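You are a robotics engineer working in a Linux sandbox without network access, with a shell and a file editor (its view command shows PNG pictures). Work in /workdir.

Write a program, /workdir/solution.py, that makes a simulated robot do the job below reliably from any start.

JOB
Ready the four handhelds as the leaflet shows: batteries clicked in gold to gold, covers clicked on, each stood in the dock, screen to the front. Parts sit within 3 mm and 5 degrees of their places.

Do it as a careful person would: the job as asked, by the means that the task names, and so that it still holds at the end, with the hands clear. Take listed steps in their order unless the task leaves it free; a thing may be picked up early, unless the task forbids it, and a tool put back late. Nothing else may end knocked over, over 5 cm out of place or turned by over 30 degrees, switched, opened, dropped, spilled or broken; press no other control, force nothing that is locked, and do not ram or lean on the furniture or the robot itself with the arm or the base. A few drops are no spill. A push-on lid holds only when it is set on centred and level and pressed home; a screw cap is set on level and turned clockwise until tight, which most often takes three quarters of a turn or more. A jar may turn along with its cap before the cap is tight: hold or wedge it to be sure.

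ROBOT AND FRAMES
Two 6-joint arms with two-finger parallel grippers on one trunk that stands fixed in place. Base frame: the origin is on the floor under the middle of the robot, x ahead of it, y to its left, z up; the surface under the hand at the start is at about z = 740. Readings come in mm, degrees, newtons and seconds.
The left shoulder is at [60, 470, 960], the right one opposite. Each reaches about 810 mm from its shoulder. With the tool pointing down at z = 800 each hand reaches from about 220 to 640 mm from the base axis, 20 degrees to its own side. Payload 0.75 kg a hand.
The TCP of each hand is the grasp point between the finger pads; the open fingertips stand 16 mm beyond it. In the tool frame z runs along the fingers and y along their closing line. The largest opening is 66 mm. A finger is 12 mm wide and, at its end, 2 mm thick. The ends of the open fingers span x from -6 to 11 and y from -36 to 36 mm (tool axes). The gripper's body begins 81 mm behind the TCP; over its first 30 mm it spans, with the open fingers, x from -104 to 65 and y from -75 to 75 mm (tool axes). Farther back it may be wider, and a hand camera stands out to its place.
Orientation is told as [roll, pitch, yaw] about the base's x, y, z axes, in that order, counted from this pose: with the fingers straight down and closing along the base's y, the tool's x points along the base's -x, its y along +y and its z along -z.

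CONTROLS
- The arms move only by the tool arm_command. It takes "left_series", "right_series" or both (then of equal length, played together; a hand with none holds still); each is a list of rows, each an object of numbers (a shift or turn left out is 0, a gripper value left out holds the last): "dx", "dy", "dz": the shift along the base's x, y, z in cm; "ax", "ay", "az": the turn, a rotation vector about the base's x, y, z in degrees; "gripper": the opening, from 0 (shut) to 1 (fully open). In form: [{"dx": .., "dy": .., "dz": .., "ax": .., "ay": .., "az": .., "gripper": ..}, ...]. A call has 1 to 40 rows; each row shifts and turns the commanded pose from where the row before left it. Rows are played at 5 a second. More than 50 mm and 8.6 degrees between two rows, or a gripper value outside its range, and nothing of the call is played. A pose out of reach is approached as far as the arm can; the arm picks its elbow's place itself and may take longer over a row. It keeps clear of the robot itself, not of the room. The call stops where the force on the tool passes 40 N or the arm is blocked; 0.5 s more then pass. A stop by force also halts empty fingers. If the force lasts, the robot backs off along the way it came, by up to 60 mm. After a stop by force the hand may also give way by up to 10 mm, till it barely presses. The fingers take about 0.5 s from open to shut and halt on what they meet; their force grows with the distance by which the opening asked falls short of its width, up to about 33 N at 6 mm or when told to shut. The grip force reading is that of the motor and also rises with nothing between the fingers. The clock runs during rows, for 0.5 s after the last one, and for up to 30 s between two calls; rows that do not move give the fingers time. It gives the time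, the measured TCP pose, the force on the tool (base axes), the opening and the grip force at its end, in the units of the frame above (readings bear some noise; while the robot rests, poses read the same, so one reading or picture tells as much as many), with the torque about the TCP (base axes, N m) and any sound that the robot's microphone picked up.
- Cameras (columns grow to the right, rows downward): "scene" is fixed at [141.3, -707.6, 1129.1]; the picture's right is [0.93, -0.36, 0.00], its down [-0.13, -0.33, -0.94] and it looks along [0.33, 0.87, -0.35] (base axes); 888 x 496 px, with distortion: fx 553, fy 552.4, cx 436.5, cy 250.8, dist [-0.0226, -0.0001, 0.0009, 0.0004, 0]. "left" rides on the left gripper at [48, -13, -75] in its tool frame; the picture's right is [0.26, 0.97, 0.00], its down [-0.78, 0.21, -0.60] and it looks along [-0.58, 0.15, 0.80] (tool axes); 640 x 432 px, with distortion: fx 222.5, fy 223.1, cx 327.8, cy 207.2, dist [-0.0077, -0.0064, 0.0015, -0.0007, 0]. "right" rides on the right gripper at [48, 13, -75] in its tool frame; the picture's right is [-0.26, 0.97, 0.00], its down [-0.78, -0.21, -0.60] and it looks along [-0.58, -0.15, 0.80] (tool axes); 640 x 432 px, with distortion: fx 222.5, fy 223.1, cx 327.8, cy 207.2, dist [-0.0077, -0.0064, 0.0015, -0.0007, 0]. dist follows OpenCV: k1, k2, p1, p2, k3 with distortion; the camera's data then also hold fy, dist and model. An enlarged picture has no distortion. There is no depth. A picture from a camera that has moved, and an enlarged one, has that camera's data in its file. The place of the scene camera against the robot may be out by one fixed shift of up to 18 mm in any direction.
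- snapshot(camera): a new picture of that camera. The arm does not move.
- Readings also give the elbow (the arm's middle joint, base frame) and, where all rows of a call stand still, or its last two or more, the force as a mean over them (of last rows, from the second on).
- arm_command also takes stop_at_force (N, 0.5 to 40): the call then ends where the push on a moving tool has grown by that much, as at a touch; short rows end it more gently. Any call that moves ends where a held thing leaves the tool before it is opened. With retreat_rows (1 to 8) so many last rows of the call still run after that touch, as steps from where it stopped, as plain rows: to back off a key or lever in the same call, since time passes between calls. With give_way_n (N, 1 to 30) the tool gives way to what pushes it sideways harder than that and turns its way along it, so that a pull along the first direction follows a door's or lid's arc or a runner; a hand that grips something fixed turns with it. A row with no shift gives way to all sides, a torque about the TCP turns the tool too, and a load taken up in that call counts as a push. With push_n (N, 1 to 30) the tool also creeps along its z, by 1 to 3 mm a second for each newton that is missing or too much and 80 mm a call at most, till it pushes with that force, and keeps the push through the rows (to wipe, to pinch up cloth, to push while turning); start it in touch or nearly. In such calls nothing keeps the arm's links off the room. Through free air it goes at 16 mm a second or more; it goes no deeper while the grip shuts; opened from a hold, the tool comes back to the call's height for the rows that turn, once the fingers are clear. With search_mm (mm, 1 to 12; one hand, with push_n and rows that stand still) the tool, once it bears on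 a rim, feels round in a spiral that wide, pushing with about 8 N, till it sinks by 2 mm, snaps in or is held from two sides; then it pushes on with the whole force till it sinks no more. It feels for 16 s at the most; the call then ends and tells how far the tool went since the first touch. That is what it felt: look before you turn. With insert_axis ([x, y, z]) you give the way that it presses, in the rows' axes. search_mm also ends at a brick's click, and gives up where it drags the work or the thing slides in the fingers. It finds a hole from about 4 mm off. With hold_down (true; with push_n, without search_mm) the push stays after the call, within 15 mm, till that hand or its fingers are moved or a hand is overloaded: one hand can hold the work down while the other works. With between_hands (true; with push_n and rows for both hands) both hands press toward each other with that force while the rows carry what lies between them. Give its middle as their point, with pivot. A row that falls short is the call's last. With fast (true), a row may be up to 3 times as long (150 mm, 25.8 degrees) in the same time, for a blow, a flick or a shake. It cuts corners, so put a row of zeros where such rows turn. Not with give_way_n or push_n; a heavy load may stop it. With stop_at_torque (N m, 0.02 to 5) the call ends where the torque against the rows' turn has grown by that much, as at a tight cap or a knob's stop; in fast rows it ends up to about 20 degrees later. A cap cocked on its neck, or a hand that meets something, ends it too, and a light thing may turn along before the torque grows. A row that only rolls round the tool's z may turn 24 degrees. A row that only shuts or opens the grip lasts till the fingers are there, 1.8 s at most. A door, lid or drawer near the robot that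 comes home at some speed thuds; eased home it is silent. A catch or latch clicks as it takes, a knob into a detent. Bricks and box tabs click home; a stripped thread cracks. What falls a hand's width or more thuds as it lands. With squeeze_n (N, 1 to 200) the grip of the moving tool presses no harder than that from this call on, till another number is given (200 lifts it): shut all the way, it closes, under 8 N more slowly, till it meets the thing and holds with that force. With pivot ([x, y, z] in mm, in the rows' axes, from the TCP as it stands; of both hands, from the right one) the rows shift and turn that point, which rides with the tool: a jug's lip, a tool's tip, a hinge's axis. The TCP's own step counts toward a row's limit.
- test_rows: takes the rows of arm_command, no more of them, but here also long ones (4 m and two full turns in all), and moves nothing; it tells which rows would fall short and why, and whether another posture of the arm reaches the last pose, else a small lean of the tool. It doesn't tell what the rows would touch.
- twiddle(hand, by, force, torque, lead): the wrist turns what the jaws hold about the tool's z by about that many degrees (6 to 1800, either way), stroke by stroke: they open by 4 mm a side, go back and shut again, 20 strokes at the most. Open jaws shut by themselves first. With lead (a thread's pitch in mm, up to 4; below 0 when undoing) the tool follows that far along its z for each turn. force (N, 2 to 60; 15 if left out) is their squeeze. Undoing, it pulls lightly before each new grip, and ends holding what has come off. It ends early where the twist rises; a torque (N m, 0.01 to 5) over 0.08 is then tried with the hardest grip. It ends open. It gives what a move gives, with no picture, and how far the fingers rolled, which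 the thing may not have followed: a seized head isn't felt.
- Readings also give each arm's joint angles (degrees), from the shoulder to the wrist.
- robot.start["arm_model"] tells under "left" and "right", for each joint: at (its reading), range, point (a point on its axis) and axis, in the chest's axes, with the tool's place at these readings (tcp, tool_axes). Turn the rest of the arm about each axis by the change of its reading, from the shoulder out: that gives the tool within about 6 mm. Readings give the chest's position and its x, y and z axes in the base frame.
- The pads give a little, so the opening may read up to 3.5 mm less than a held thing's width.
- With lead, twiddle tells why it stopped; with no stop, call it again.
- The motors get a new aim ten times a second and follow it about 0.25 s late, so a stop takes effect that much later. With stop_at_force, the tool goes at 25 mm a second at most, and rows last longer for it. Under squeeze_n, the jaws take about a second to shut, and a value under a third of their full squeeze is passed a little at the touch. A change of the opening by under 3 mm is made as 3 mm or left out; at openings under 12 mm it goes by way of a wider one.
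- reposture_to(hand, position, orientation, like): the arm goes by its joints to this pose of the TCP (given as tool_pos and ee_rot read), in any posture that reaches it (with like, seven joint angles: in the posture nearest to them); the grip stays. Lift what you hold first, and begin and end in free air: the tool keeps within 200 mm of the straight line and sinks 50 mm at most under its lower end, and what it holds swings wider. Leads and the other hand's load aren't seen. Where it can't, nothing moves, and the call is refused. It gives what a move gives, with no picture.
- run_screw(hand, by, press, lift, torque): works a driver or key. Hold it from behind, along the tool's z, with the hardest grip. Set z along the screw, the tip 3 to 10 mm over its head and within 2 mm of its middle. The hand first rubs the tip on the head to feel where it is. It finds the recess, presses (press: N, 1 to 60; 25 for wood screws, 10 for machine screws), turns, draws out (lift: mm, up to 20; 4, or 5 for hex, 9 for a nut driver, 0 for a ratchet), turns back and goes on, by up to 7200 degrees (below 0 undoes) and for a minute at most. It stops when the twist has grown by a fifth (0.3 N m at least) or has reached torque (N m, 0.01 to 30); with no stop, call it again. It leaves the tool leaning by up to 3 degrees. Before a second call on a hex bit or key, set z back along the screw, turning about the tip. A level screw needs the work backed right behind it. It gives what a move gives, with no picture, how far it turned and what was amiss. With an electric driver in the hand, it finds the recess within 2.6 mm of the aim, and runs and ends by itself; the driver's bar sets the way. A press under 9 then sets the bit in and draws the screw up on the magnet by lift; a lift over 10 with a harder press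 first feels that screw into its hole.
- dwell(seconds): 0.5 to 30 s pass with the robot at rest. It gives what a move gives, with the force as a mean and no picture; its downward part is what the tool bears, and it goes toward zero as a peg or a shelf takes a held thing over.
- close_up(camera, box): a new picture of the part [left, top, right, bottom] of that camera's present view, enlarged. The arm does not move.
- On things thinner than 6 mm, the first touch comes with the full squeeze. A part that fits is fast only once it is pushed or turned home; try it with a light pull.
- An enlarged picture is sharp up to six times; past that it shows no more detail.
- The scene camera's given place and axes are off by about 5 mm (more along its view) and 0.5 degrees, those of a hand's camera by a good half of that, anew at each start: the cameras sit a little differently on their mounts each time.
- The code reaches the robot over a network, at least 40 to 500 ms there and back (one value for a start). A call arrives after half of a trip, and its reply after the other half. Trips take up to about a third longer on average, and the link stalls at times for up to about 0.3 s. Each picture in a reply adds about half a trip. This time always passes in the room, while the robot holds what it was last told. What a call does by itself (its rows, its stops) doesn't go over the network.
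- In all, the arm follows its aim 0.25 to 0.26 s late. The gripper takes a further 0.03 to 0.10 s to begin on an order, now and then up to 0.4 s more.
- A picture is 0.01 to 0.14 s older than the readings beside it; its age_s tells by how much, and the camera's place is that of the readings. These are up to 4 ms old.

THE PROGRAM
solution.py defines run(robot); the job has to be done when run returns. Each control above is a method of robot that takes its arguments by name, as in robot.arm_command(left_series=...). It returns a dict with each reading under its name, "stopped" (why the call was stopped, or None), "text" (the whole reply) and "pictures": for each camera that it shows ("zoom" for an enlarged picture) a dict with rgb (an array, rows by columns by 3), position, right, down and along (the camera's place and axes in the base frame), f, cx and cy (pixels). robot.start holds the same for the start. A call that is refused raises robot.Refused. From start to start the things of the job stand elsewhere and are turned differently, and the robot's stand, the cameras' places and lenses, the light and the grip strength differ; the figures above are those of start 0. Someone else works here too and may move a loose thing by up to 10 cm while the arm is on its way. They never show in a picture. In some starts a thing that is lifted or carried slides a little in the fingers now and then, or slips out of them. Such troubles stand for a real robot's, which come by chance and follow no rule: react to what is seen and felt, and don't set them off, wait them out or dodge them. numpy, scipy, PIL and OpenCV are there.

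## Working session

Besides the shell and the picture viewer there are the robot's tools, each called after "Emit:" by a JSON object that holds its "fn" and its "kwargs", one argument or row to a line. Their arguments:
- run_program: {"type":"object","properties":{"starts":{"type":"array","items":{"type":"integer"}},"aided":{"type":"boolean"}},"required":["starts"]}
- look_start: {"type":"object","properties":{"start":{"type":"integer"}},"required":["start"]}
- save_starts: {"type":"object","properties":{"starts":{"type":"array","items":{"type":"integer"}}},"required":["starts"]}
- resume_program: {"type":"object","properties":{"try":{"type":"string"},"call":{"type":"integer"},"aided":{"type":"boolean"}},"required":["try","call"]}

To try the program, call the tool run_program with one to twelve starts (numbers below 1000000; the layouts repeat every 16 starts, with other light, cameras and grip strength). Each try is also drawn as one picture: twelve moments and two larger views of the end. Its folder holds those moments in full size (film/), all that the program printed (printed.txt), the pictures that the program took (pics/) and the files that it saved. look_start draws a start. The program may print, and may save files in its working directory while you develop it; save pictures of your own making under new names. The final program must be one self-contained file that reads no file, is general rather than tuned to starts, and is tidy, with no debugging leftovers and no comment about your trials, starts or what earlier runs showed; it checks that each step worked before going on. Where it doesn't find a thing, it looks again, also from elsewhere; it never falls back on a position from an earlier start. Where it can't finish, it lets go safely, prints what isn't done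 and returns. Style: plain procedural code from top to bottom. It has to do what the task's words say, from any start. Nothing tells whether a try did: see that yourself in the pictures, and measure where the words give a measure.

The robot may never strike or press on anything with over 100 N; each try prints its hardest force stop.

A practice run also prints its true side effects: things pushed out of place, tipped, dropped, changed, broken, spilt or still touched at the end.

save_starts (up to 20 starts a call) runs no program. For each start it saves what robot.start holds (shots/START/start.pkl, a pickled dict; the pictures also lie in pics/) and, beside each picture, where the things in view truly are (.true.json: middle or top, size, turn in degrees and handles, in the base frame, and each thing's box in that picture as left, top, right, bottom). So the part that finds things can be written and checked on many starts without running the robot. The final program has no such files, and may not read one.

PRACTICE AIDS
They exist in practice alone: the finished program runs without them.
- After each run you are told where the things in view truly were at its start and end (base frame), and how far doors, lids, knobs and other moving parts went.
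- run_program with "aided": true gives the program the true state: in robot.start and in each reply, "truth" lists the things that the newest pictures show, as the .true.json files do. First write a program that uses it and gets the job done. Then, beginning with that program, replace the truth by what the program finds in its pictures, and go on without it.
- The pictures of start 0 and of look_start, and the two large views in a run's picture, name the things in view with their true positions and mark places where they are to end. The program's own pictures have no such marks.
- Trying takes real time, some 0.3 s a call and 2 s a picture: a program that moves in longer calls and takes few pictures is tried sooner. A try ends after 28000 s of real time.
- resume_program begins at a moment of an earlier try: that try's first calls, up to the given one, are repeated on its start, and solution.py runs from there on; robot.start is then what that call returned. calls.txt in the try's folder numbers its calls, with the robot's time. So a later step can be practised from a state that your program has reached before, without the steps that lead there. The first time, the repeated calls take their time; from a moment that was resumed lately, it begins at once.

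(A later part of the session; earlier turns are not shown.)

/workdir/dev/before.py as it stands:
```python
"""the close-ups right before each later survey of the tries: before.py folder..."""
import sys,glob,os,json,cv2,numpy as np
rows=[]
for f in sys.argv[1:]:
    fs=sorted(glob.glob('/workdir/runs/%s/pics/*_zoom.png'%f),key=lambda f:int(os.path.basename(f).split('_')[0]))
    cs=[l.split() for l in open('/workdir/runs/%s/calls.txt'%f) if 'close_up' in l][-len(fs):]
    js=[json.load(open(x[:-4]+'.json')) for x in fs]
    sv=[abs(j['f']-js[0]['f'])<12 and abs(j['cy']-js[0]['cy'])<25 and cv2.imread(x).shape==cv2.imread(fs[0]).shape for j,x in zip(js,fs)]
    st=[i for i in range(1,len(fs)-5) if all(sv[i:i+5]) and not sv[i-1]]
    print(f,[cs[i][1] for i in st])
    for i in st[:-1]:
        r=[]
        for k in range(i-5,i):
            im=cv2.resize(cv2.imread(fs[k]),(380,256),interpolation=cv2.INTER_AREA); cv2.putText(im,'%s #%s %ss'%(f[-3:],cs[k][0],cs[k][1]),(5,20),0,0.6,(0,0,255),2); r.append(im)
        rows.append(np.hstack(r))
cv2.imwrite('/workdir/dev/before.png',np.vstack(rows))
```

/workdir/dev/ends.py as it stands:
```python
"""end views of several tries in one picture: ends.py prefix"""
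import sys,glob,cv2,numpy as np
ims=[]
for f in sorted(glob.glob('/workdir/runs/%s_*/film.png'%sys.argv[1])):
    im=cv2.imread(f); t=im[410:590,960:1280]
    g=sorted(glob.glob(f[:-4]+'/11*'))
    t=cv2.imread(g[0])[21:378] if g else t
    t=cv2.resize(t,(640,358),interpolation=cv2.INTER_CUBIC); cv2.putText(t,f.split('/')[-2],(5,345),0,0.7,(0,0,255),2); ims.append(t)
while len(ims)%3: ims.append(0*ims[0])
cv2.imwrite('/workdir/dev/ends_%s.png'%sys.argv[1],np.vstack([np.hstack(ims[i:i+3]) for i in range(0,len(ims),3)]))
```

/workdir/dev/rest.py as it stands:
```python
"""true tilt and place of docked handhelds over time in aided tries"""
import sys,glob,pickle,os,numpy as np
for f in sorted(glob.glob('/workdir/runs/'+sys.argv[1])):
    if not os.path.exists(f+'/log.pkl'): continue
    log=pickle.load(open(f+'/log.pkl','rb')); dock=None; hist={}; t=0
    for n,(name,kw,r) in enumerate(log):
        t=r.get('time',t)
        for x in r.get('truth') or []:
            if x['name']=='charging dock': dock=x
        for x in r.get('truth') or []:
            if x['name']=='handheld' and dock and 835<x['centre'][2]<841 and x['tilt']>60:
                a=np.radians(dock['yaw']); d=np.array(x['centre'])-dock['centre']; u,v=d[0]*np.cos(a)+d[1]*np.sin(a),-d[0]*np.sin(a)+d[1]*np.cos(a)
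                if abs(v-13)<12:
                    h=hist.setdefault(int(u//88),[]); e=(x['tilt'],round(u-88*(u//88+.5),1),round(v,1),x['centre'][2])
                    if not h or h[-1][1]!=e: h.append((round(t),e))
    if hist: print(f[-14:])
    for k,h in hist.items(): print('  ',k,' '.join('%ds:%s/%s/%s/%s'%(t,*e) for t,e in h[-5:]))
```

```bash
cd /workdir && python3 dev/rest.py '0[2-4]*' | cut -c1-170
```

```text
uns/023_start4
   1 571s:101/-0.0/11.6/840.0 572s:101/-0.2/10.6/839.0 576s:101/-0.0/11.6/839.0 577s:105/-0.3/14.8/838.0
uns/027_start7
   -2 896s:100/-0.7/10.4/839.0 900s:105/-0.7/14.5/838.0 1310s:105/-0.9/15.5/838.0
uns/028_start1
   -2 603s:105/0.8/13.9/838.0
   1 734s:100/1.8/10.7/839.0 737s:105/0.1/15.5/838.0
   -1 869s:99/-0.7/8.9/840.0 871s:105/-0.5/15.0/838.0
   0 1002s:100/1.0/10.4/839.0 1007s:105/1.3/15.5/838.0
ns/028_start11
   1 818s:99/-0.1/11.0/840.0 822s:105/-0.2/16.1/838.0
   -2 961s:100/0.5/9.7/839.0 963s:100/0.7/8.7/839.0 964s:100/0.5/9.7/839.0 967s:105/0.5/13.8/838.0
   -1 1103s:101/0.5/10.5/839.0 1104s:100/0.5/10.5/839.0 1106s:100/0.8/9.5/839.0 1109s:100/0.5/10.5/839.0 1111s:105/0.6/14.6/838.0
   0 1336s:100/0.8/10.3/840.0 1336s:100/0.8/10.3/839.0 1339s:100/-0.2/10.1/839.0 1341s:100/-0.4/11.1/839.0 1344s:105/-0.3/15.2/838.0
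ns/028_start14
   1 721s:100/0.8/10.3/839.0 725s:105/0.8/15.3/838.0
   -2 865s:99/-1.2/8.7/840.0 869s:105/-0.3/14.7/838.0
   -1 1143s:99/-0.2/9.2/839.0 1145s:105/-0.3/14.2/838.0
   0 1286s:100/0.8/10.8/840.0 1287s:100/0.8/9.8/839.0 1290s:100/-0.2/10.8/839.0 1292s:101/-0.2/11.8/840.0 1294s:105/-0.3/14.8/838.0
ns/028_start15
   0 666s:100/-0.1/11.0/840.0 667s:100/-0.2/10.0/839.0 670s:105/-0.8/15.0/838.0
   1 798s:105/0.4/15.8/838.0
   -2 924s:100/-1.7/9.3/840.0 925s:100/-1.7/9.3/839.0 928s:105/-0.3/14.3/838.0
   -1 1050s:100/-0.4/10.1/839.0 1052s:101/-0.3/11.1/839.0 1056s:105/-0.1/15.1/838.0
uns/028_start3
   -2 1081s:99/-0.8/11.1/840.0 1086s:105/-0.0/16.1/838.0
   1 1318s:100/0.7/9.0/839.0 1321s:100/0.7/10.0/839.0 1323s:105/1.5/14.0/838.0
uns/028_start6
   -2 637s:99/-1.9/11.2/840.0 638s:105/0.1/15.7/838.0
   -1 771s:105/-0.6/15.4/838.0
   1 894s:99/0.1/10.0/839.0 896s:100/0.1/10.0/839.0 900s:105/-0.0/15.1/838.0
   0 1025s:100/-1.1/9.9/840.0 1026s:100/-1.1/9.9/839.0 1027s:100/-1.4/10.9/839.0 1030s:105/-0.3/15.2/838.0
uns/029_start1
   1 735s:100/1.8/10.7/839.0 738s:100/0.8/10.6/839.0 741s:100/0.7/11.6/839.0 742s:101/0.7/11.6/839.0
   -2 735s:105/0.8/13.9/838.0
uns/030_start1
   1 735s:100/1.8/10.7/839.0 738s:100/0.8/10.6/839.0 742s:100/0.7/11.6/839.0 742s:101/0.7/11.6/839.0 748s:105/1.1/15.7/838.0
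   -2 735s:105/0.8/13.9/838.0
uns/031_start1
   1 744s:99/1.8/10.7/840.0 746s:100/0.7/11.6/839.0 748s:101/0.5/12.6/839.0 748s:101/0.4/13.6/839.0 751s:105/1.0/16.7/838.0
   -2 735s:105/0.8/13.9/838.0 740s:104/0.9/12.9/839.0 742s:104/0.8/13.9/839.0 744s:105/0.7/14.9/838.0
uns/032_start0
   0 1502s:100/-2.8/11.5/840.0 1508s:104/-1.7/15.3/839.0 1512s:103/-2.7/13.9/839.0 1514s:103/-1.7/13.6/839.0 1515s:105/-0.2/15.2/838.0
ns/032_start10
   -1 707s:99/0.8/9.6/839.0 713s:105/0.3/14.6/838.0
   -2 790s:99/-0.7/9.9/840.0 792s:99/-1.7/10.0/840.0 793s:105/-0.1/15.9/838.0 795s:105/-1.2/15.0/838.0
   0 922s:100/1.2/9.3/839.0 924s:100/0.2/9.4/839.0 925s:105/0.8/14.4/838.0
   1 1041s:99/0.7/9.2/840.0 1041s:99/0.7/9.2/839.0 1045s:105/0.2/14.3/838.0
ns/032_start12
   -2 786s:100/-1.1/10.6/840.0 787s:100/-1.1/10.6/839.0 788s:99/-0.9/9.6/839.0 793s:100/0.1/9.8/839.0 794s:105/0.0/14.9/838.0
ns/032_start13
   1 832s:100/0.6/10.3/840.0 833s:100/0.6/10.3/839.0 838s:105/0.3/15.3/838.0
   -2 912s:99/-1.1/10.7/839.0 917s:105/-0.4/15.8/838.0
   0 986s:100/-0.6/10.1/839.0 991s:105/-0.9/15.0/838.0
uns/032_start8
   1 670s:105/-0.8/14.5/838.0
   -2 750s:99/-1.3/9.4/840.0 751s:99/-0.3/9.5/840.0 752s:105/0.2/14.6/838.0
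   -1 838s:100/-1.1/10.1/839.0 841s:105/-0.5/15.2/838.0
   0 918s:105/-0.1/14.9/838.0
uns/032_start9
   -2 1027s:100/-0.9/9.3/839.0 1030s:101/-0.7/10.3/839.0 1034s:105/-1.2/14.3/838.0
   0 1136s:100/-0.4/10.8/840.0 1137s:100/-0.4/10.8/839.0 1139s:100/-0.5/9.8/839.0 1141s:100/-0.4/10.8/839.0 1143s:105/-0.7/15.8/838.0
   1 1254s:100/-0.7/11.1/840.0 1260s:105/-1.1/16.2/838.0
   -1 1360s:100/-1.0/10.6/840.0 1361s:100/-0.1/10.4/839.0 1369s:101/-0.1/10.4/839.0 1371s:105/-0.6/14.5/838.0
ns/033_start12
   -2 792s:100/-0.1/10.8/840.0 794s:100/-1.1/10.6/839.0 795s:100/-0.9/9.6/839.0 797s:100/0.1/9.8/839.0
ns/034_start12
   -2 3676s:109/0.3/20.3/840.0 3710s:105/0.0/14.0/838.0 3857s:107/-1.0/17.0/839.0 3860s:109/-1.0/20.0/840.0 3894s:105/-1.0/15.0/838.0
   -1 3857s:107/-1.0/17.0/839.0 3858s:107/-1.0/18.0/839.0 3860s:109/-1.0/21.0/840.0 3894s:105/-1.0/15.0/838.0 3898s:104/0.0/15.0/838.0
ns/035_start12
   -2 872s:105/0.0/14.9/838.0
ns/036_start12
   1 776s:100/0.6/10.8/839.0 779s:101/0.6/10.8/839.0 780s:101/0.4/11.8/839.0 785s:105/0.6/15.9/838.0
   -2 877s:100/-1.1/10.6/839.0 878s:99/-0.9/9.6/839.0 879s:99/0.1/9.8/839.0 883s:99/-0.9/9.6/839.0 885s:105/-0.2/15.9/838.0
   -1 1039s:100/-1.2/10.8/839.0 1040s:100/-1.0/9.9/839.0 1041s:100/-0.1/10.1/839.0 1048s:105/-0.1/15.2/838.0
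   0 1193s:101/-0.4/11.3/839.0 1194s:100/-0.4/11.3/839.0 1197s:101/-0.4/11.3/839.0 1202s:105/-0.3/15.4/838.0
ns/037_start16
   0 850s:100/-0.9/10.9/839.0 854s:100/-0.6/11.8/839.0 856s:105/-0.4/16.0/838.0
   -1 900s:100/0.1/10.3/840.0 901s:100/0.1/10.3/839.0 906s:105/-0.7/14.7/838.0
   1 952s:99/-1.0/11.2/839.0 956s:105/-1.5/16.6/838.0 1049s:105/-0.5/16.3/838.0 1051s:105/-1.5/16.6/838.0 1052s:105/-0.5/16.3/838.0
   -2 1047s:99/-0.1/9.0/840.0 1054s:105/-0.6/14.4/838.0
ns/037_start18
   -1 763s:100/-0.1/9.9/839.0 768s:105/-0.4/15.0/838.0
   0 864s:100/-0.0/9.7/840.0 864s:99/-0.0/9.7/839.0 870s:105/-0.3/14.8/838.0
   1 1112s:100/1.0/9.8/840.0 1114s:100/1.0/9.8/839.0 1120s:105/0.7/14.8/838.0
   -2 1258s:100/-0.4/11.1/840.0 1259s:100/-0.1/10.1/839.0 1266s:105/0.5/15.5/838.0
ns/037_start20
   1 780s:100/0.7/10.4/839.0 784s:105/0.7/14.5/838.0
   -2 879s:99/-0.4/9.0/840.0 880s:99/-0.4/9.0/839.0 883s:100/-0.4/9.0/839.0 884s:105/0.0/15.1/838.0
   0 973s:100/0.4/10.3/839.0 974s:100/-0.5/10.5/839.0 983s:105/-0.6/14.6/838.0
   -1 1129s:100/-1.0/9.4/839.0 1134s:105/-0.9/14.5/838.0
ns/037_start21
   1 849s:99/1.1/10.7/840.0 850s:105/0.5/16.8/838.0
   -2 952s:99/-0.7/9.3/840.0 954s:99/-0.7/9.3/839.0 955s:100/-0.7/9.3/839.0 958s:105/-0.3/14.3/838.0
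   0 1056s:100/0.9/10.9/839.0 1058s:99/0.9/10.9/839.0 1059s:100/-0.1/11.0/839.0 1065s:100/0.9/10.9/839.0 1066s:105/0.2/16.0/838.0
   -1 1170s:100/-0.4/10.1/840.0 1171s:100/-0.4/10.1/839.0 1178s:100/-0.3/11.1/839.0 1179s:105/-0.1/15.1/838.0
ns/037_start28
   1 868s:99/0.9/9.8/839.0 870s:100/0.6/10.8/839.0 875s:100/0.4/11.8/839.0 876s:105/0.6/15.9/838.0
   -2 974s:100/-1.1/10.6/839.0 978s:100/-0.1/10.8/839.0 980s:105/0.0/14.9/838.0
   -1 1130s:99/-1.0/9.9/840.0 1132s:99/-1.0/9.9/839.0 1137s:105/-0.1/15.2/838.0
   0 1286s:100/-0.4/11.3/839.0 1287s:100/-0.2/10.3/839.0 1289s:100/-0.4/11.3/839.0 1292s:100/-0.2/10.3/839.0 1293s:105/-0.3/15.4/838.0
ns/037_start29
   -1 755s:100/-0.9/10.9/839.0 763s:105/-0.2/16.0/838.0
   1 855s:105/0.3/15.3/838.0
   -2 936s:99/-0.1/10.8/840.0 939s:99/-0.1/10.8/839.0 945s:105/-0.4/15.8/838.0
   0 1021s:100/0.4/10.1/840.0 1022s:99/0.4/10.1/840.0 1023s:99/0.4/10.1/839.0 1028s:105/0.1/15.1/838.0
s/041_start193
   1 1556s:101/1.7/11.7/839.0 1558s:105/0.1/15.5/838.0
   -2 1662s:99/-0.5/8.6/840.0 1664s:99/-0.5/8.6/839.0 1669s:105/-0.2/13.7/838.0
s/041_start195
   -2 2017s:99/-0.8/11.1/840.0 2018s:99/-0.8/11.1/839.0 2019s:99/0.2/11.1/839.0 2023s:100/0.2/11.1/839.0 2024s:105/-0.0/16.1/838.0
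   1 2140s:99/1.7/9.0/839.0 2142s:99/0.7/9.0/839.0 2147s:105/1.5/14.0/838.0
   -1 2257s:100/-0.6/10.7/839.0 2260s:100/0.4/10.7/839.0 2266s:105/0.1/15.7/838.0
   0 2377s:100/1.5/10.4/839.0 2387s:105/1.3/15.4/838.0
s/041_start198
   1 2149s:99/0.4/9.0/840.0 2151s:99/0.4/9.0/839.0 2155s:105/-0.0/15.1/838.0
s/041_start200
   1 2649s:100/1.7/9.7/839.0 2650s:105/0.2/14.6/838.0
   0 2751s:99/1.4/9.0/839.0 2752s:99/1.4/9.0/840.0 2755s:99/1.4/9.0/839.0 2759s:105/0.9/15.0/838.0
s/041_start203
   1 1928s:99/0.9/11.2/840.0 1929s:100/0.9/11.2/839.0 1935s:105/0.7/16.3/838.0
   -2 2054s:99/-0.3/8.5/839.0 2055s:105/-0.4/13.6/838.0
   0 2628s:100/0.8/10.3/839.0 2636s:105/0.7/15.4/838.0
s/042_start208
   0 1419s:100/0.3/11.5/839.0 1424s:100/0.0/10.6/839.0 1425s:105/-0.4/16.0/838.0
   1 1603s:105/-0.2/17.2/838.0
   -1 1719s:102/-0.9/13.7/838.0 1720s:103/-0.9/13.7/838.0 1721s:102/-1.2/12.8/838.0 1727s:105/-0.7/14.7/838.0
   -2 1929s:99/0.8/8.7/839.0 1934s:105/0.4/14.1/838.0
s/043_start198
   1 1539s:100/0.1/10.0/839.0 1542s:99/0.1/10.0/839.0 1545s:105/-0.0/15.1/838.0
   -2 1666s:105/0.1/15.7/838.0
   -1 2029s:100/0.5/10.5/839.0 2035s:105/0.4/15.6/838.0
   0 2130s:100/-0.4/11.1/839.0 2132s:100/-1.4/10.9/839.0 2136s:105/-0.3/15.2/838.0
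s/044_start200
   -2 1868s:99/-1.3/9.4/840.0 1873s:105/0.2/14.6/838.0
   1 1969s:100/0.7/9.6/840.0 1970s:100/0.7/9.6/839.0 1974s:105/1.2/14.7/838.0
   -1 2073s:100/-0.1/10.2/839.0 2075s:99/0.0/9.2/839.0 2079s:105/-0.5/15.2/838.0
   0 2174s:100/1.3/10.0/839.0 2174s:99/1.4/9.0/839.0 2176s:99/0.4/8.9/839.0 2179s:99/0.3/9.9/839.0 2180s:105/0.9/15.0/838.0
s/045_start193
   1 1751s:105/0.1/15.5/838.0
   -2 1751s:105/-0.2/13.7/838.0
   -1 2413s:99/-0.7/8.9/840.0 2419s:99/-0.7/8.9/839.0 2420s:105/-0.5/15.0/838.0
   0 2518s:100/1.0/10.4/839.0 2524s:105/0.3/15.3/838.0
s/047_start203
   1 2162s:105/0.7/16.3/838.0
   -2 2162s:105/-0.4/13.6/838.0
   -1 3700s:100/-0.2/9.3/840.0 3701s:99/-0.2/9.3/839.0 3710s:105/-0.4/14.4/838.0
   0 3894s:100/-0.4/11.1/839.0 3896s:100/-0.2/10.1/839.0 3899s:100/-0.4/11.1/839.0 3900s:101/-0.4/11.1/839.0 3903s:105/-0.3/15.2/838.0
```

Emit:
{"fn": "run_program", "kwargs": {
  "starts": [500000,500001,500002,500003,500008,500009,500011,500012],
  "aided": false
}}

```text
start 500000: the program ran to its end; ended at 1458 s after 1145 calls; force stops 0; side effects: none; picture: runs/067_start500000/film.png
truly, at the start (base frame, mm): charging dock middle [588.0, 170.0, 771.0], turned 107.0 degrees; handheld middle [389.0, 276.0, 750.0], turned -90.0 degrees; handheld middle [365.0, 189.0, 750.0], turned -98.0 degrees; handheld middle [373.0, 78.0, 750.0], turned -81.0 degrees; handheld middle [351.0, -26.0, 750.0], turned -80.0 degrees; battery middle [681.0, 438.0, 747.0], turned -147.0 degrees; battery cover middle [340.0, -123.0, 746.0], turned 48.0 degrees; battery middle [568.0, 600.0, 747.0], turned 7.0 degrees; battery cover middle [356.0, -265.0, 746.0], turned -53.0 degrees; battery middle [402.0, 398.0, 747.0], turned -84.0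 degrees; battery cover middle [504.0, -151.0, 746.0], turned -159.0 degrees; battery middle [356.0, 622.0, 747.0], turned 168.0 degrees; battery cover middle [598.0, -190.0, 746.0], turned -91.0 degrees
truly, at the end (base frame, mm): charging dock middle [588.0, 170.0, 771.0], turned 107.0 degrees; handheld middle [534.0, 291.0, 838.0], turned -73.0 degrees; handheld middle [560.0, 207.0, 838.0], turned -73.0 degrees; handheld middle [586.0, 123.0, 838.0], turned -73.0 degrees; handheld middle [613.0, 39.0, 838.0], turned -73.0 degrees; battery middle [574.0, 119.0, 841.0], turned -73.0 degrees; battery cover middle [517.0, 285.0, 840.0], turned -73.0 degrees; battery cover middle [544.0, 201.0, 840.0], turned 107.0 degrees; battery middle [521.0, 287.0, 841.0], turned -73.0 degrees; battery cover middle [596.0, 34.0, 840.0], turned 107.0 degrees; battery middle [548.0, 203.0, 841.0], turned -73.0 degrees; battery cover middle [570.0, 118.0, 840.0], turned 107.0 degrees
Looking the table over again: the battery is not where it was.

start 500001: the program ran to its end; ended at 1294 s after 1025 calls; force stops 0; side effects: none; picture: runs/067_start500001/film.png
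truly, at the start (base frame, mm): charging dock middle [492.0, -13.0, 771.0], turned -98.0 degrees; handheld middle [283.0, 168.0, 750.0], turned -82.0 degrees; handheld middle [268.0, 69.0, 750.0], turned -97.0 degrees; handheld middle [267.0, -26.0, 750.0], turned -99.0 degrees; handheld middle [310.0, -139.0, 750.0], turned -91.0 degrees; battery middle [468.0, 310.0, 747.0], turned -147.0 degrees; battery cover middle [229.0, -252.0, 746.0], turned -73.0 degrees; battery middle [244.0, 254.0, 747.0], turned 115.0 degrees; battery cover middle [252.0, -338.0, 746.0], turned -74.0 degrees; battery middle [284.0, 331.0, 747.0], turned 124.0 degrees; battery cover middle [348.0, -226.0, 746.0], turned -89.0 degrees; battery middle [274.0, 429.0, 747.0], turned -49.0 degrees; battery cover middle [487.0, -328.0, 746.0], turned 40.0 degrees; leaflet middle [731.0, 87.0, 873.0], turned -78.0 degrees
truly, at the end (base frame, mm): charging dock middle [492.0, -13.0, 771.0], turned -98.0 degrees; handheld middle [489.0, -147.0, 838.0], turned 82.0 degrees; handheld middle [501.0, -59.0, 838.0], turned 82.0 degrees; handheld middle [513.0, 29.0, 838.0], turned 82.0 degrees; handheld middle [524.0, 115.0, 838.0], turned 82.0 degrees; battery middle [526.0, 27.0, 841.0], turned 82.0 degrees; battery middle [502.0, -149.0, 841.0], turned 82.0 degrees; battery cover middle [506.0, -149.0, 840.0], turned -98.0 degrees; battery middle [537.0, 113.0, 841.0], turned 82.0 degrees; battery cover middle [541.0, 112.0, 840.0], turned -98.0 degrees; battery middle [514.0, -61.0, 841.0], turned 82.0 degrees; battery cover middle [518.0, -62.0, 840.0], turned 82.0 degrees
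Looking the table over again: the battery is not where it was.

start 500002: the program ran to its end; ended at 1453 s after 1070 calls; force stops 0; side effects: none; picture: runs/067_start500002/film.png
truly, at the start (base frame, mm): charging dock middle [557.0, 74.0, 771.0], turned -105.0 degrees; handheld middle [312.0, 230.0, 750.0], turned -82.0 degrees; handheld middle [296.0, 121.0, 750.0], turned -97.0 degrees; handheld middle [316.0, 12.0, 750.0], turned -88.0 degrees; handheld middle [313.0, -87.0, 750.0], turned -75.0 degrees; battery middle [335.0, 373.0, 747.0], turned -39.0 degrees; battery cover middle [298.0, -198.0, 746.0], turned 151.0 degrees; battery middle [454.0, 377.0, 747.0], turned -169.0 degrees; battery cover middle [415.0, -373.0, 746.0], turned -97.0 degrees; battery middle [546.0, 374.0, 747.0], turned 61.0 degrees; battery cover middle [532.0, -185.0, 746.0], turned -54.0 degrees; battery middle [374.0, 520.0, 747.0], turned 91.0 degrees; battery cover middle [392.0, -266.0, 746.0], turned -100.0 degrees
truly, at the end (base frame, mm): charging dock middle [557.0, 74.0, 771.0], turned -105.0 degrees; handheld middle [537.0, -57.0, 838.0], turned 75.0 degrees; handheld middle [606.0, 197.0, 838.0], turned 75.0 degrees; handheld middle [560.0, 28.0, 838.0], turned 75.0 degrees; handheld middle [583.0, 113.0, 838.0], turned 75.0 degrees; battery middle [550.0, -61.0, 841.0], turned 75.0 degrees; battery cover middle [623.0, 193.0, 840.0], turned 75.0 degrees; battery middle [573.0, 24.0, 841.0], turned 75.0 degrees; battery cover middle [600.0, 108.0, 840.0], turned -105.0 degrees; battery middle [596.0, 109.0, 841.0], turned 75.0 degrees; battery cover middle [577.0, 23.0, 840.0], turned 75.0 degrees; battery middle [619.0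, 194.0, 841.0], turned 75.0 degrees; battery cover middle [554.0, -62.0, 840.0], turned -105.0 degrees

start 500003: the program ran to its end; ended at 1464 s after 1159 calls; force stops 0; side effects: none; picture: runs/067_start500003/film.png
truly, at the start (base frame, mm): charging dock middle [534.0, -3.0, 771.0], turned -93.0 degrees; handheld middle [306.0, 141.0, 750.0], turned -61.0 degrees; handheld middle [339.0, 21.0, 750.0], turned -96.0 degrees; handheld middle [322.0, -69.0, 750.0], turned -87.0 degrees; handheld middle [354.0, -158.0, 750.0], turned 87.0 degrees; battery middle [283.0, 270.0, 747.0], turned 81.0 degrees; battery cover middle [269.0, -293.0, 746.0], turned 106.0 degrees; battery middle [345.0, 492.0, 747.0], turned -159.0 degrees; battery cover middle [340.0, -395.0, 746.0], turned -75.0 degrees; battery middle [559.0, 463.0, 747.0], turned 93.0 degrees; battery cover middle [522.0, -251.0, 746.0], turned -77.0 degrees; battery middle [429.0, 273.0, 747.0], turned 137.0 degrees; battery cover middle [431.0, -325.0, 746.0], turned -84.0 degrees
truly, at the end (base frame, mm): charging dock middle [534.0, -3.0, 771.0], turned -93.0 degrees; handheld middle [541.0, -137.0, 838.0], turned 87.0 degrees; handheld middle [547.0, -49.0, 838.0], turned 87.0 degrees; handheld middle [552.0, 40.0, 838.0], turned 87.0 degrees; handheld middle [557.0, 128.0, 838.0], turned 87.0 degrees; battery middle [570.0, 127.0, 841.0], turned 87.0 degrees; battery cover middle [564.0, -50.0, 840.0], turned 87.0 degrees; battery middle [565.0, 39.0, 841.0], turned 87.0 degrees; battery cover middle [559.0, -138.0, 840.0], turned -93.0 degrees; battery cover middle [569.0, 39.0, 840.0], turned -93.0 degrees; battery middle [555.0, -138.0, 841.0],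 turned 87.0 degrees; battery cover middle [575.0, 127.0, 840.0], turned -93.0 degrees
Looking the table over again: the left hand did not get hold of the battery.
Looking the table over again: the left hand was stopped: stopped in row 17 (left hand): the held thing left the tool; the commanded pose is now the measured one.

start 500008: the program ran to its end; ended at 1597 s after 1031 calls; force stops 0; side effects: none; picture: runs/067_start500008/film.png
truly, at the start (base frame, mm): charging dock middle [475.0, -6.0, 771.0], turned -95.0 degrees; handheld middle [299.0, 232.0, 750.0], turned -97.0 degrees; handheld middle [272.0, 91.0, 750.0], turned -70.0 degrees; handheld middle [312.0, -35.0, 750.0], turned -88.0 degrees; handheld middle [264.0, -143.0, 750.0], turned -87.0 degrees; battery middle [316.0, 324.0, 747.0], turned -142.0 degrees; battery cover middle [242.0, -241.0, 746.0], turned -91.0 degrees; battery middle [205.0, 376.0, 747.0], turned 37.0 degrees; battery cover middle [265.0, -356.0, 746.0], turned -100.0 degrees; battery middle [516.0, 252.0, 747.0], turned -174.0 degrees; battery cover middle [416.0, -252.0, 746.0], turned -101.0 degrees; battery middle [409.0, 533.0, 747.0], turned 56.0 degrees; battery cover middle [391.0, -364.0, 746.0], turned -114.0 degrees; leaflet middle [704.0, 92.0, 873.0], turned -84.0 degrees
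truly, at the end (base frame, mm): charging dock middle [475.0, -6.0, 771.0], turned -95.0 degrees; handheld middle [478.0, -140.0, 838.0], turned 85.0 degrees; handheld middle [486.0, -52.0, 838.0], turned 85.0 degrees; handheld middle [501.0, 124.0, 838.0], turned 85.0 degrees; handheld middle [494.0, 37.0, 838.0], turned 85.0 degrees; battery middle [491.0, -141.0, 841.0], turned 85.0 degrees; battery cover middle [511.0, 35.0, 840.0], turned 85.0 degrees; battery middle [507.0, 36.0, 841.0], turned 85.0 degrees; battery cover middle [503.0, -53.0, 840.0], turned -95.0 degrees; battery middle [499.0, -53.0, 841.0], turned 85.0 degrees; battery cover middle [495.0, -141.0, 840.0], turned -95.0 degrees; battery middle [515.0, 123.0, 841.0], turned 85.0 degrees; battery cover middle [519.0, 123.0, 840.0], turned -95.0 degrees
Looking the table over again: the battery is not where it was.

start 500009: the program ran to its end; ended at 1601 s after 1214 calls; force stops 0; side effects: none; picture: runs/067_start500009/film.png
truly, at the start (base frame, mm): charging dock middle [513.0, -15.0, 771.0], turned -83.0 degrees; handheld middle [318.0, 117.0, 750.0], turned -101.0 degrees; handheld middle [343.0, 23.0, 750.0], turned -88.0 degrees; handheld middle [307.0, -63.0, 750.0], turned -99.0 degrees; handheld middle [303.0, -180.0, 750.0], turned -101.0 degrees; battery middle [255.0, 221.0, 747.0], turned 172.0 degrees; battery cover middle [302.0, -280.0, 746.0], turned 83.0 degrees; battery middle [369.0, 221.0, 747.0], turned 167.0 degrees; battery cover middle [282.0, -401.0, 746.0], turned -56.0 degrees; battery middle [514.0, 273.0, 747.0], turned -63.0 degrees; battery cover middle [556.0, -276.0, 746.0], turned -164.0 degrees; battery middle [380.0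, 355.0, 747.0], turned 99.0 degrees; battery cover middle [510.0, -433.0, 746.0], turned -85.0 degrees
truly, at the end (base frame, mm): charging dock middle [513.0, -15.0, 771.0], turned -83.0 degrees; handheld middle [534.0, -57.0, 838.0], turned 97.0 degrees; handheld middle [545.0, -144.0, 838.0], turned 97.0 degrees; handheld middle [511.0, 119.0, 838.0], turned 97.0 degrees; handheld middle [522.0, 31.0, 838.0], turned 97.0 degrees; battery middle [535.0, 33.0, 841.0], turned 97.0 degrees; battery cover middle [539.0, 33.0, 840.0], turned -83.0 degrees; battery middle [524.0, 121.0, 841.0], turned 97.0 degrees; battery cover middle [562.0, -142.0, 840.0], turned -83.0 degrees; battery middle [558.0, -142.0, 841.0], turned 97.0 degrees; battery middle [547.0, -55.0, 841.0], turned 97.0 degrees; battery cover middle [528.0, 121.0, 840.0], turned -83.0 degrees
Looking the table over again: the left hand was stopped: stopped in row 10 (left hand): the held thing left the tool; the commanded pose is now the measured one.
Looking the table over again: the cover lies another way round.

start 500011: the program ran to its end; ended at 1093 s after 970 calls; force stops 0; side effects: none; picture: runs/067_start500011/film.png
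truly, at the start (base frame, mm): charging dock middle [539.0, 2.0, 771.0], turned -103.0 degrees; handheld middle [337.0, 159.0, 750.0], turned -91.0 degrees; handheld middle [326.0, 79.0, 750.0], turned -89.0 degrees; handheld middle [305.0, -32.0, 750.0], turned -82.0 degrees; handheld middle [352.0, -118.0, 750.0], turned -90.0 degrees; battery middle [387.0, 519.0, 747.0], turned -71.0 degrees; battery cover middle [307.0, -229.0, 746.0], turned -83.0 degrees; battery middle [359.0, 377.0, 747.0], turned -90.0 degrees; battery cover middle [279.0, -359.0, 746.0], turned -98.0 degrees; battery middle [487.0, 345.0, 747.0], turned 139.0 degrees; battery cover middle [455.0, -252.0, 746.0], turned -78.0 degrees; battery middle [456.0, 261.0, 747.0], turned 25.0 degrees; battery cover middle [371.0, -343.0, 746.0], turned 39.0 degrees; leaflet middle [782.0, 147.0, 873.0], turned -80.0 degrees
truly, at the end (base frame, mm): charging dock middle [539.0, 2.0, 771.0], turned -103.0 degrees; handheld middle [544.0, -45.0, 838.0], turned 77.0 degrees; handheld middle [525.0, -131.0, 838.0], turned 77.0 degrees; handheld middle [563.0, 41.0, 838.0], turned 77.0 degrees; handheld middle [582.0, 128.0, 838.0], turned 77.0 degrees; battery middle [538.0, -134.0, 841.0], turned 77.0 degrees; battery cover middle [542.0, -135.0, 840.0], turned -103.0 degrees; battery middle [557.0, -48.0, 841.0], turned 77.0 degrees; battery middle [576.0, 39.0, 841.0], turned 77.0 degrees; battery cover middle [580.0, 38.0, 840.0], turned -103.0 degrees; battery middle [595.0, 125.0, 841.0], turned 77.0 degrees

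start 500012: the program ran to its end; ended at 1349 s after 1157 calls; force stops 0; side effects: none; picture: runs/067_start500012/film.png
truly, at the start (base frame, mm): charging dock middle [643.0, 102.0, 771.0], turned -102.0 degrees; handheld middle [432.0, 270.0, 750.0], turned -80.0 degrees; handheld middle [450.0, 170.0, 750.0], turned -80.0 degrees; handheld middle [428.0, 69.0, 750.0], turned -90.0 degrees; handheld middle [411.0, -49.0, 750.0], turned -114.0 degrees; battery middle [460.0, 608.0, 747.0], turned 71.0 degrees; battery cover middle [419.0, -161.0, 746.0], turned -94.0 degrees; battery middle [360.0, 589.0, 747.0], turned 50.0 degrees; battery cover middle [428.0, -270.0, 746.0], turned -110.0 degrees; battery middle [675.0, 344.0, 747.0], turned -107.0 degrees; battery cover middle [643.0, -180.0, 746.0], turned 38.0 degrees; battery middle [558.0, 417.0, 747.0], turned 23.0 degrees; battery cover middle [622.0, -276.0, 746.0], turned -66.0 degrees
truly, at the end (base frame, mm): charging dock middle [643.0, 102.0, 771.0], turned -102.0 degrees; handheld middle [649.0, 56.0, 838.0], turned 78.0 degrees; handheld middle [631.0, -31.0, 838.0], turned 78.0 degrees; handheld middle [667.0, 142.0, 838.0], turned 78.0 degrees; handheld middle [685.0, 228.0, 838.0], turned 78.0 degrees; battery middle [680.0, 140.0, 841.0], turned 78.0 degrees; battery cover middle [666.0, 53.0, 840.0], turned -102.0 degrees; battery middle [662.0, 54.0, 841.0], turned 78.0 degrees; battery cover middle [648.0, -35.0, 840.0], turned 78.0 degrees; battery middle [698.0, 225.0, 841.0], turned 78.0 degrees; battery cover middle [684.0, 139.0, 840.0], turned -102.0 degrees; battery middle [644.0, -34.0, 841.0], turned 78.0 degrees; battery cover middle [702.0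, 224.0, 840.0], turned 78.0 degrees
Looking the table over again: the battery is not where it was.
```

```bash
cd /workdir && python3 dev/ends.py 067; python3 dev/before.py 067_start500000 067_start500001 067_start500003 067_start500008 067_start500009 067_start500012; cat > dev/dockviews.py <<'EOF'
"""the views of the dock in the last survey of the tries"""
import sys,glob,os,cv2,numpy as np
rows=[]
for f in sys.argv[1:]:
    fs=sorted(glob.glob('/workdir/runs/%s/pics/*_zoom.png'%f),key=lambda f:int(os.path.basename(f).split('_')[0]))[-14:]
    r=[cv2.resize(cv2.imread(fs[i]),(480,286),interpolation=cv2.INTER_AREA) for i in (2,5,12,9)]
    cv2.putText(r[0],f,(5,25),0,0.8,(0,0,255),2); rows.append(np.hstack(r))
cv2.imwrite('/workdir/dev/dockviews.png',np.vstack(rows))
EOF
python3 dev/dockviews.py 067_start500001 067_start500009 067_start500011
```

```text
067_start500000 ['386.7', '1394.3']
067_start500001 ['121.0', '1227.5']
067_start500003 ['190.9', '360.8', '1397.5']
067_start500008 ['137.8', '1517.2']
067_start500009 ['207.2', '873.7', '1530.6']
067_start500012 ['261.9', '1287.9']
```

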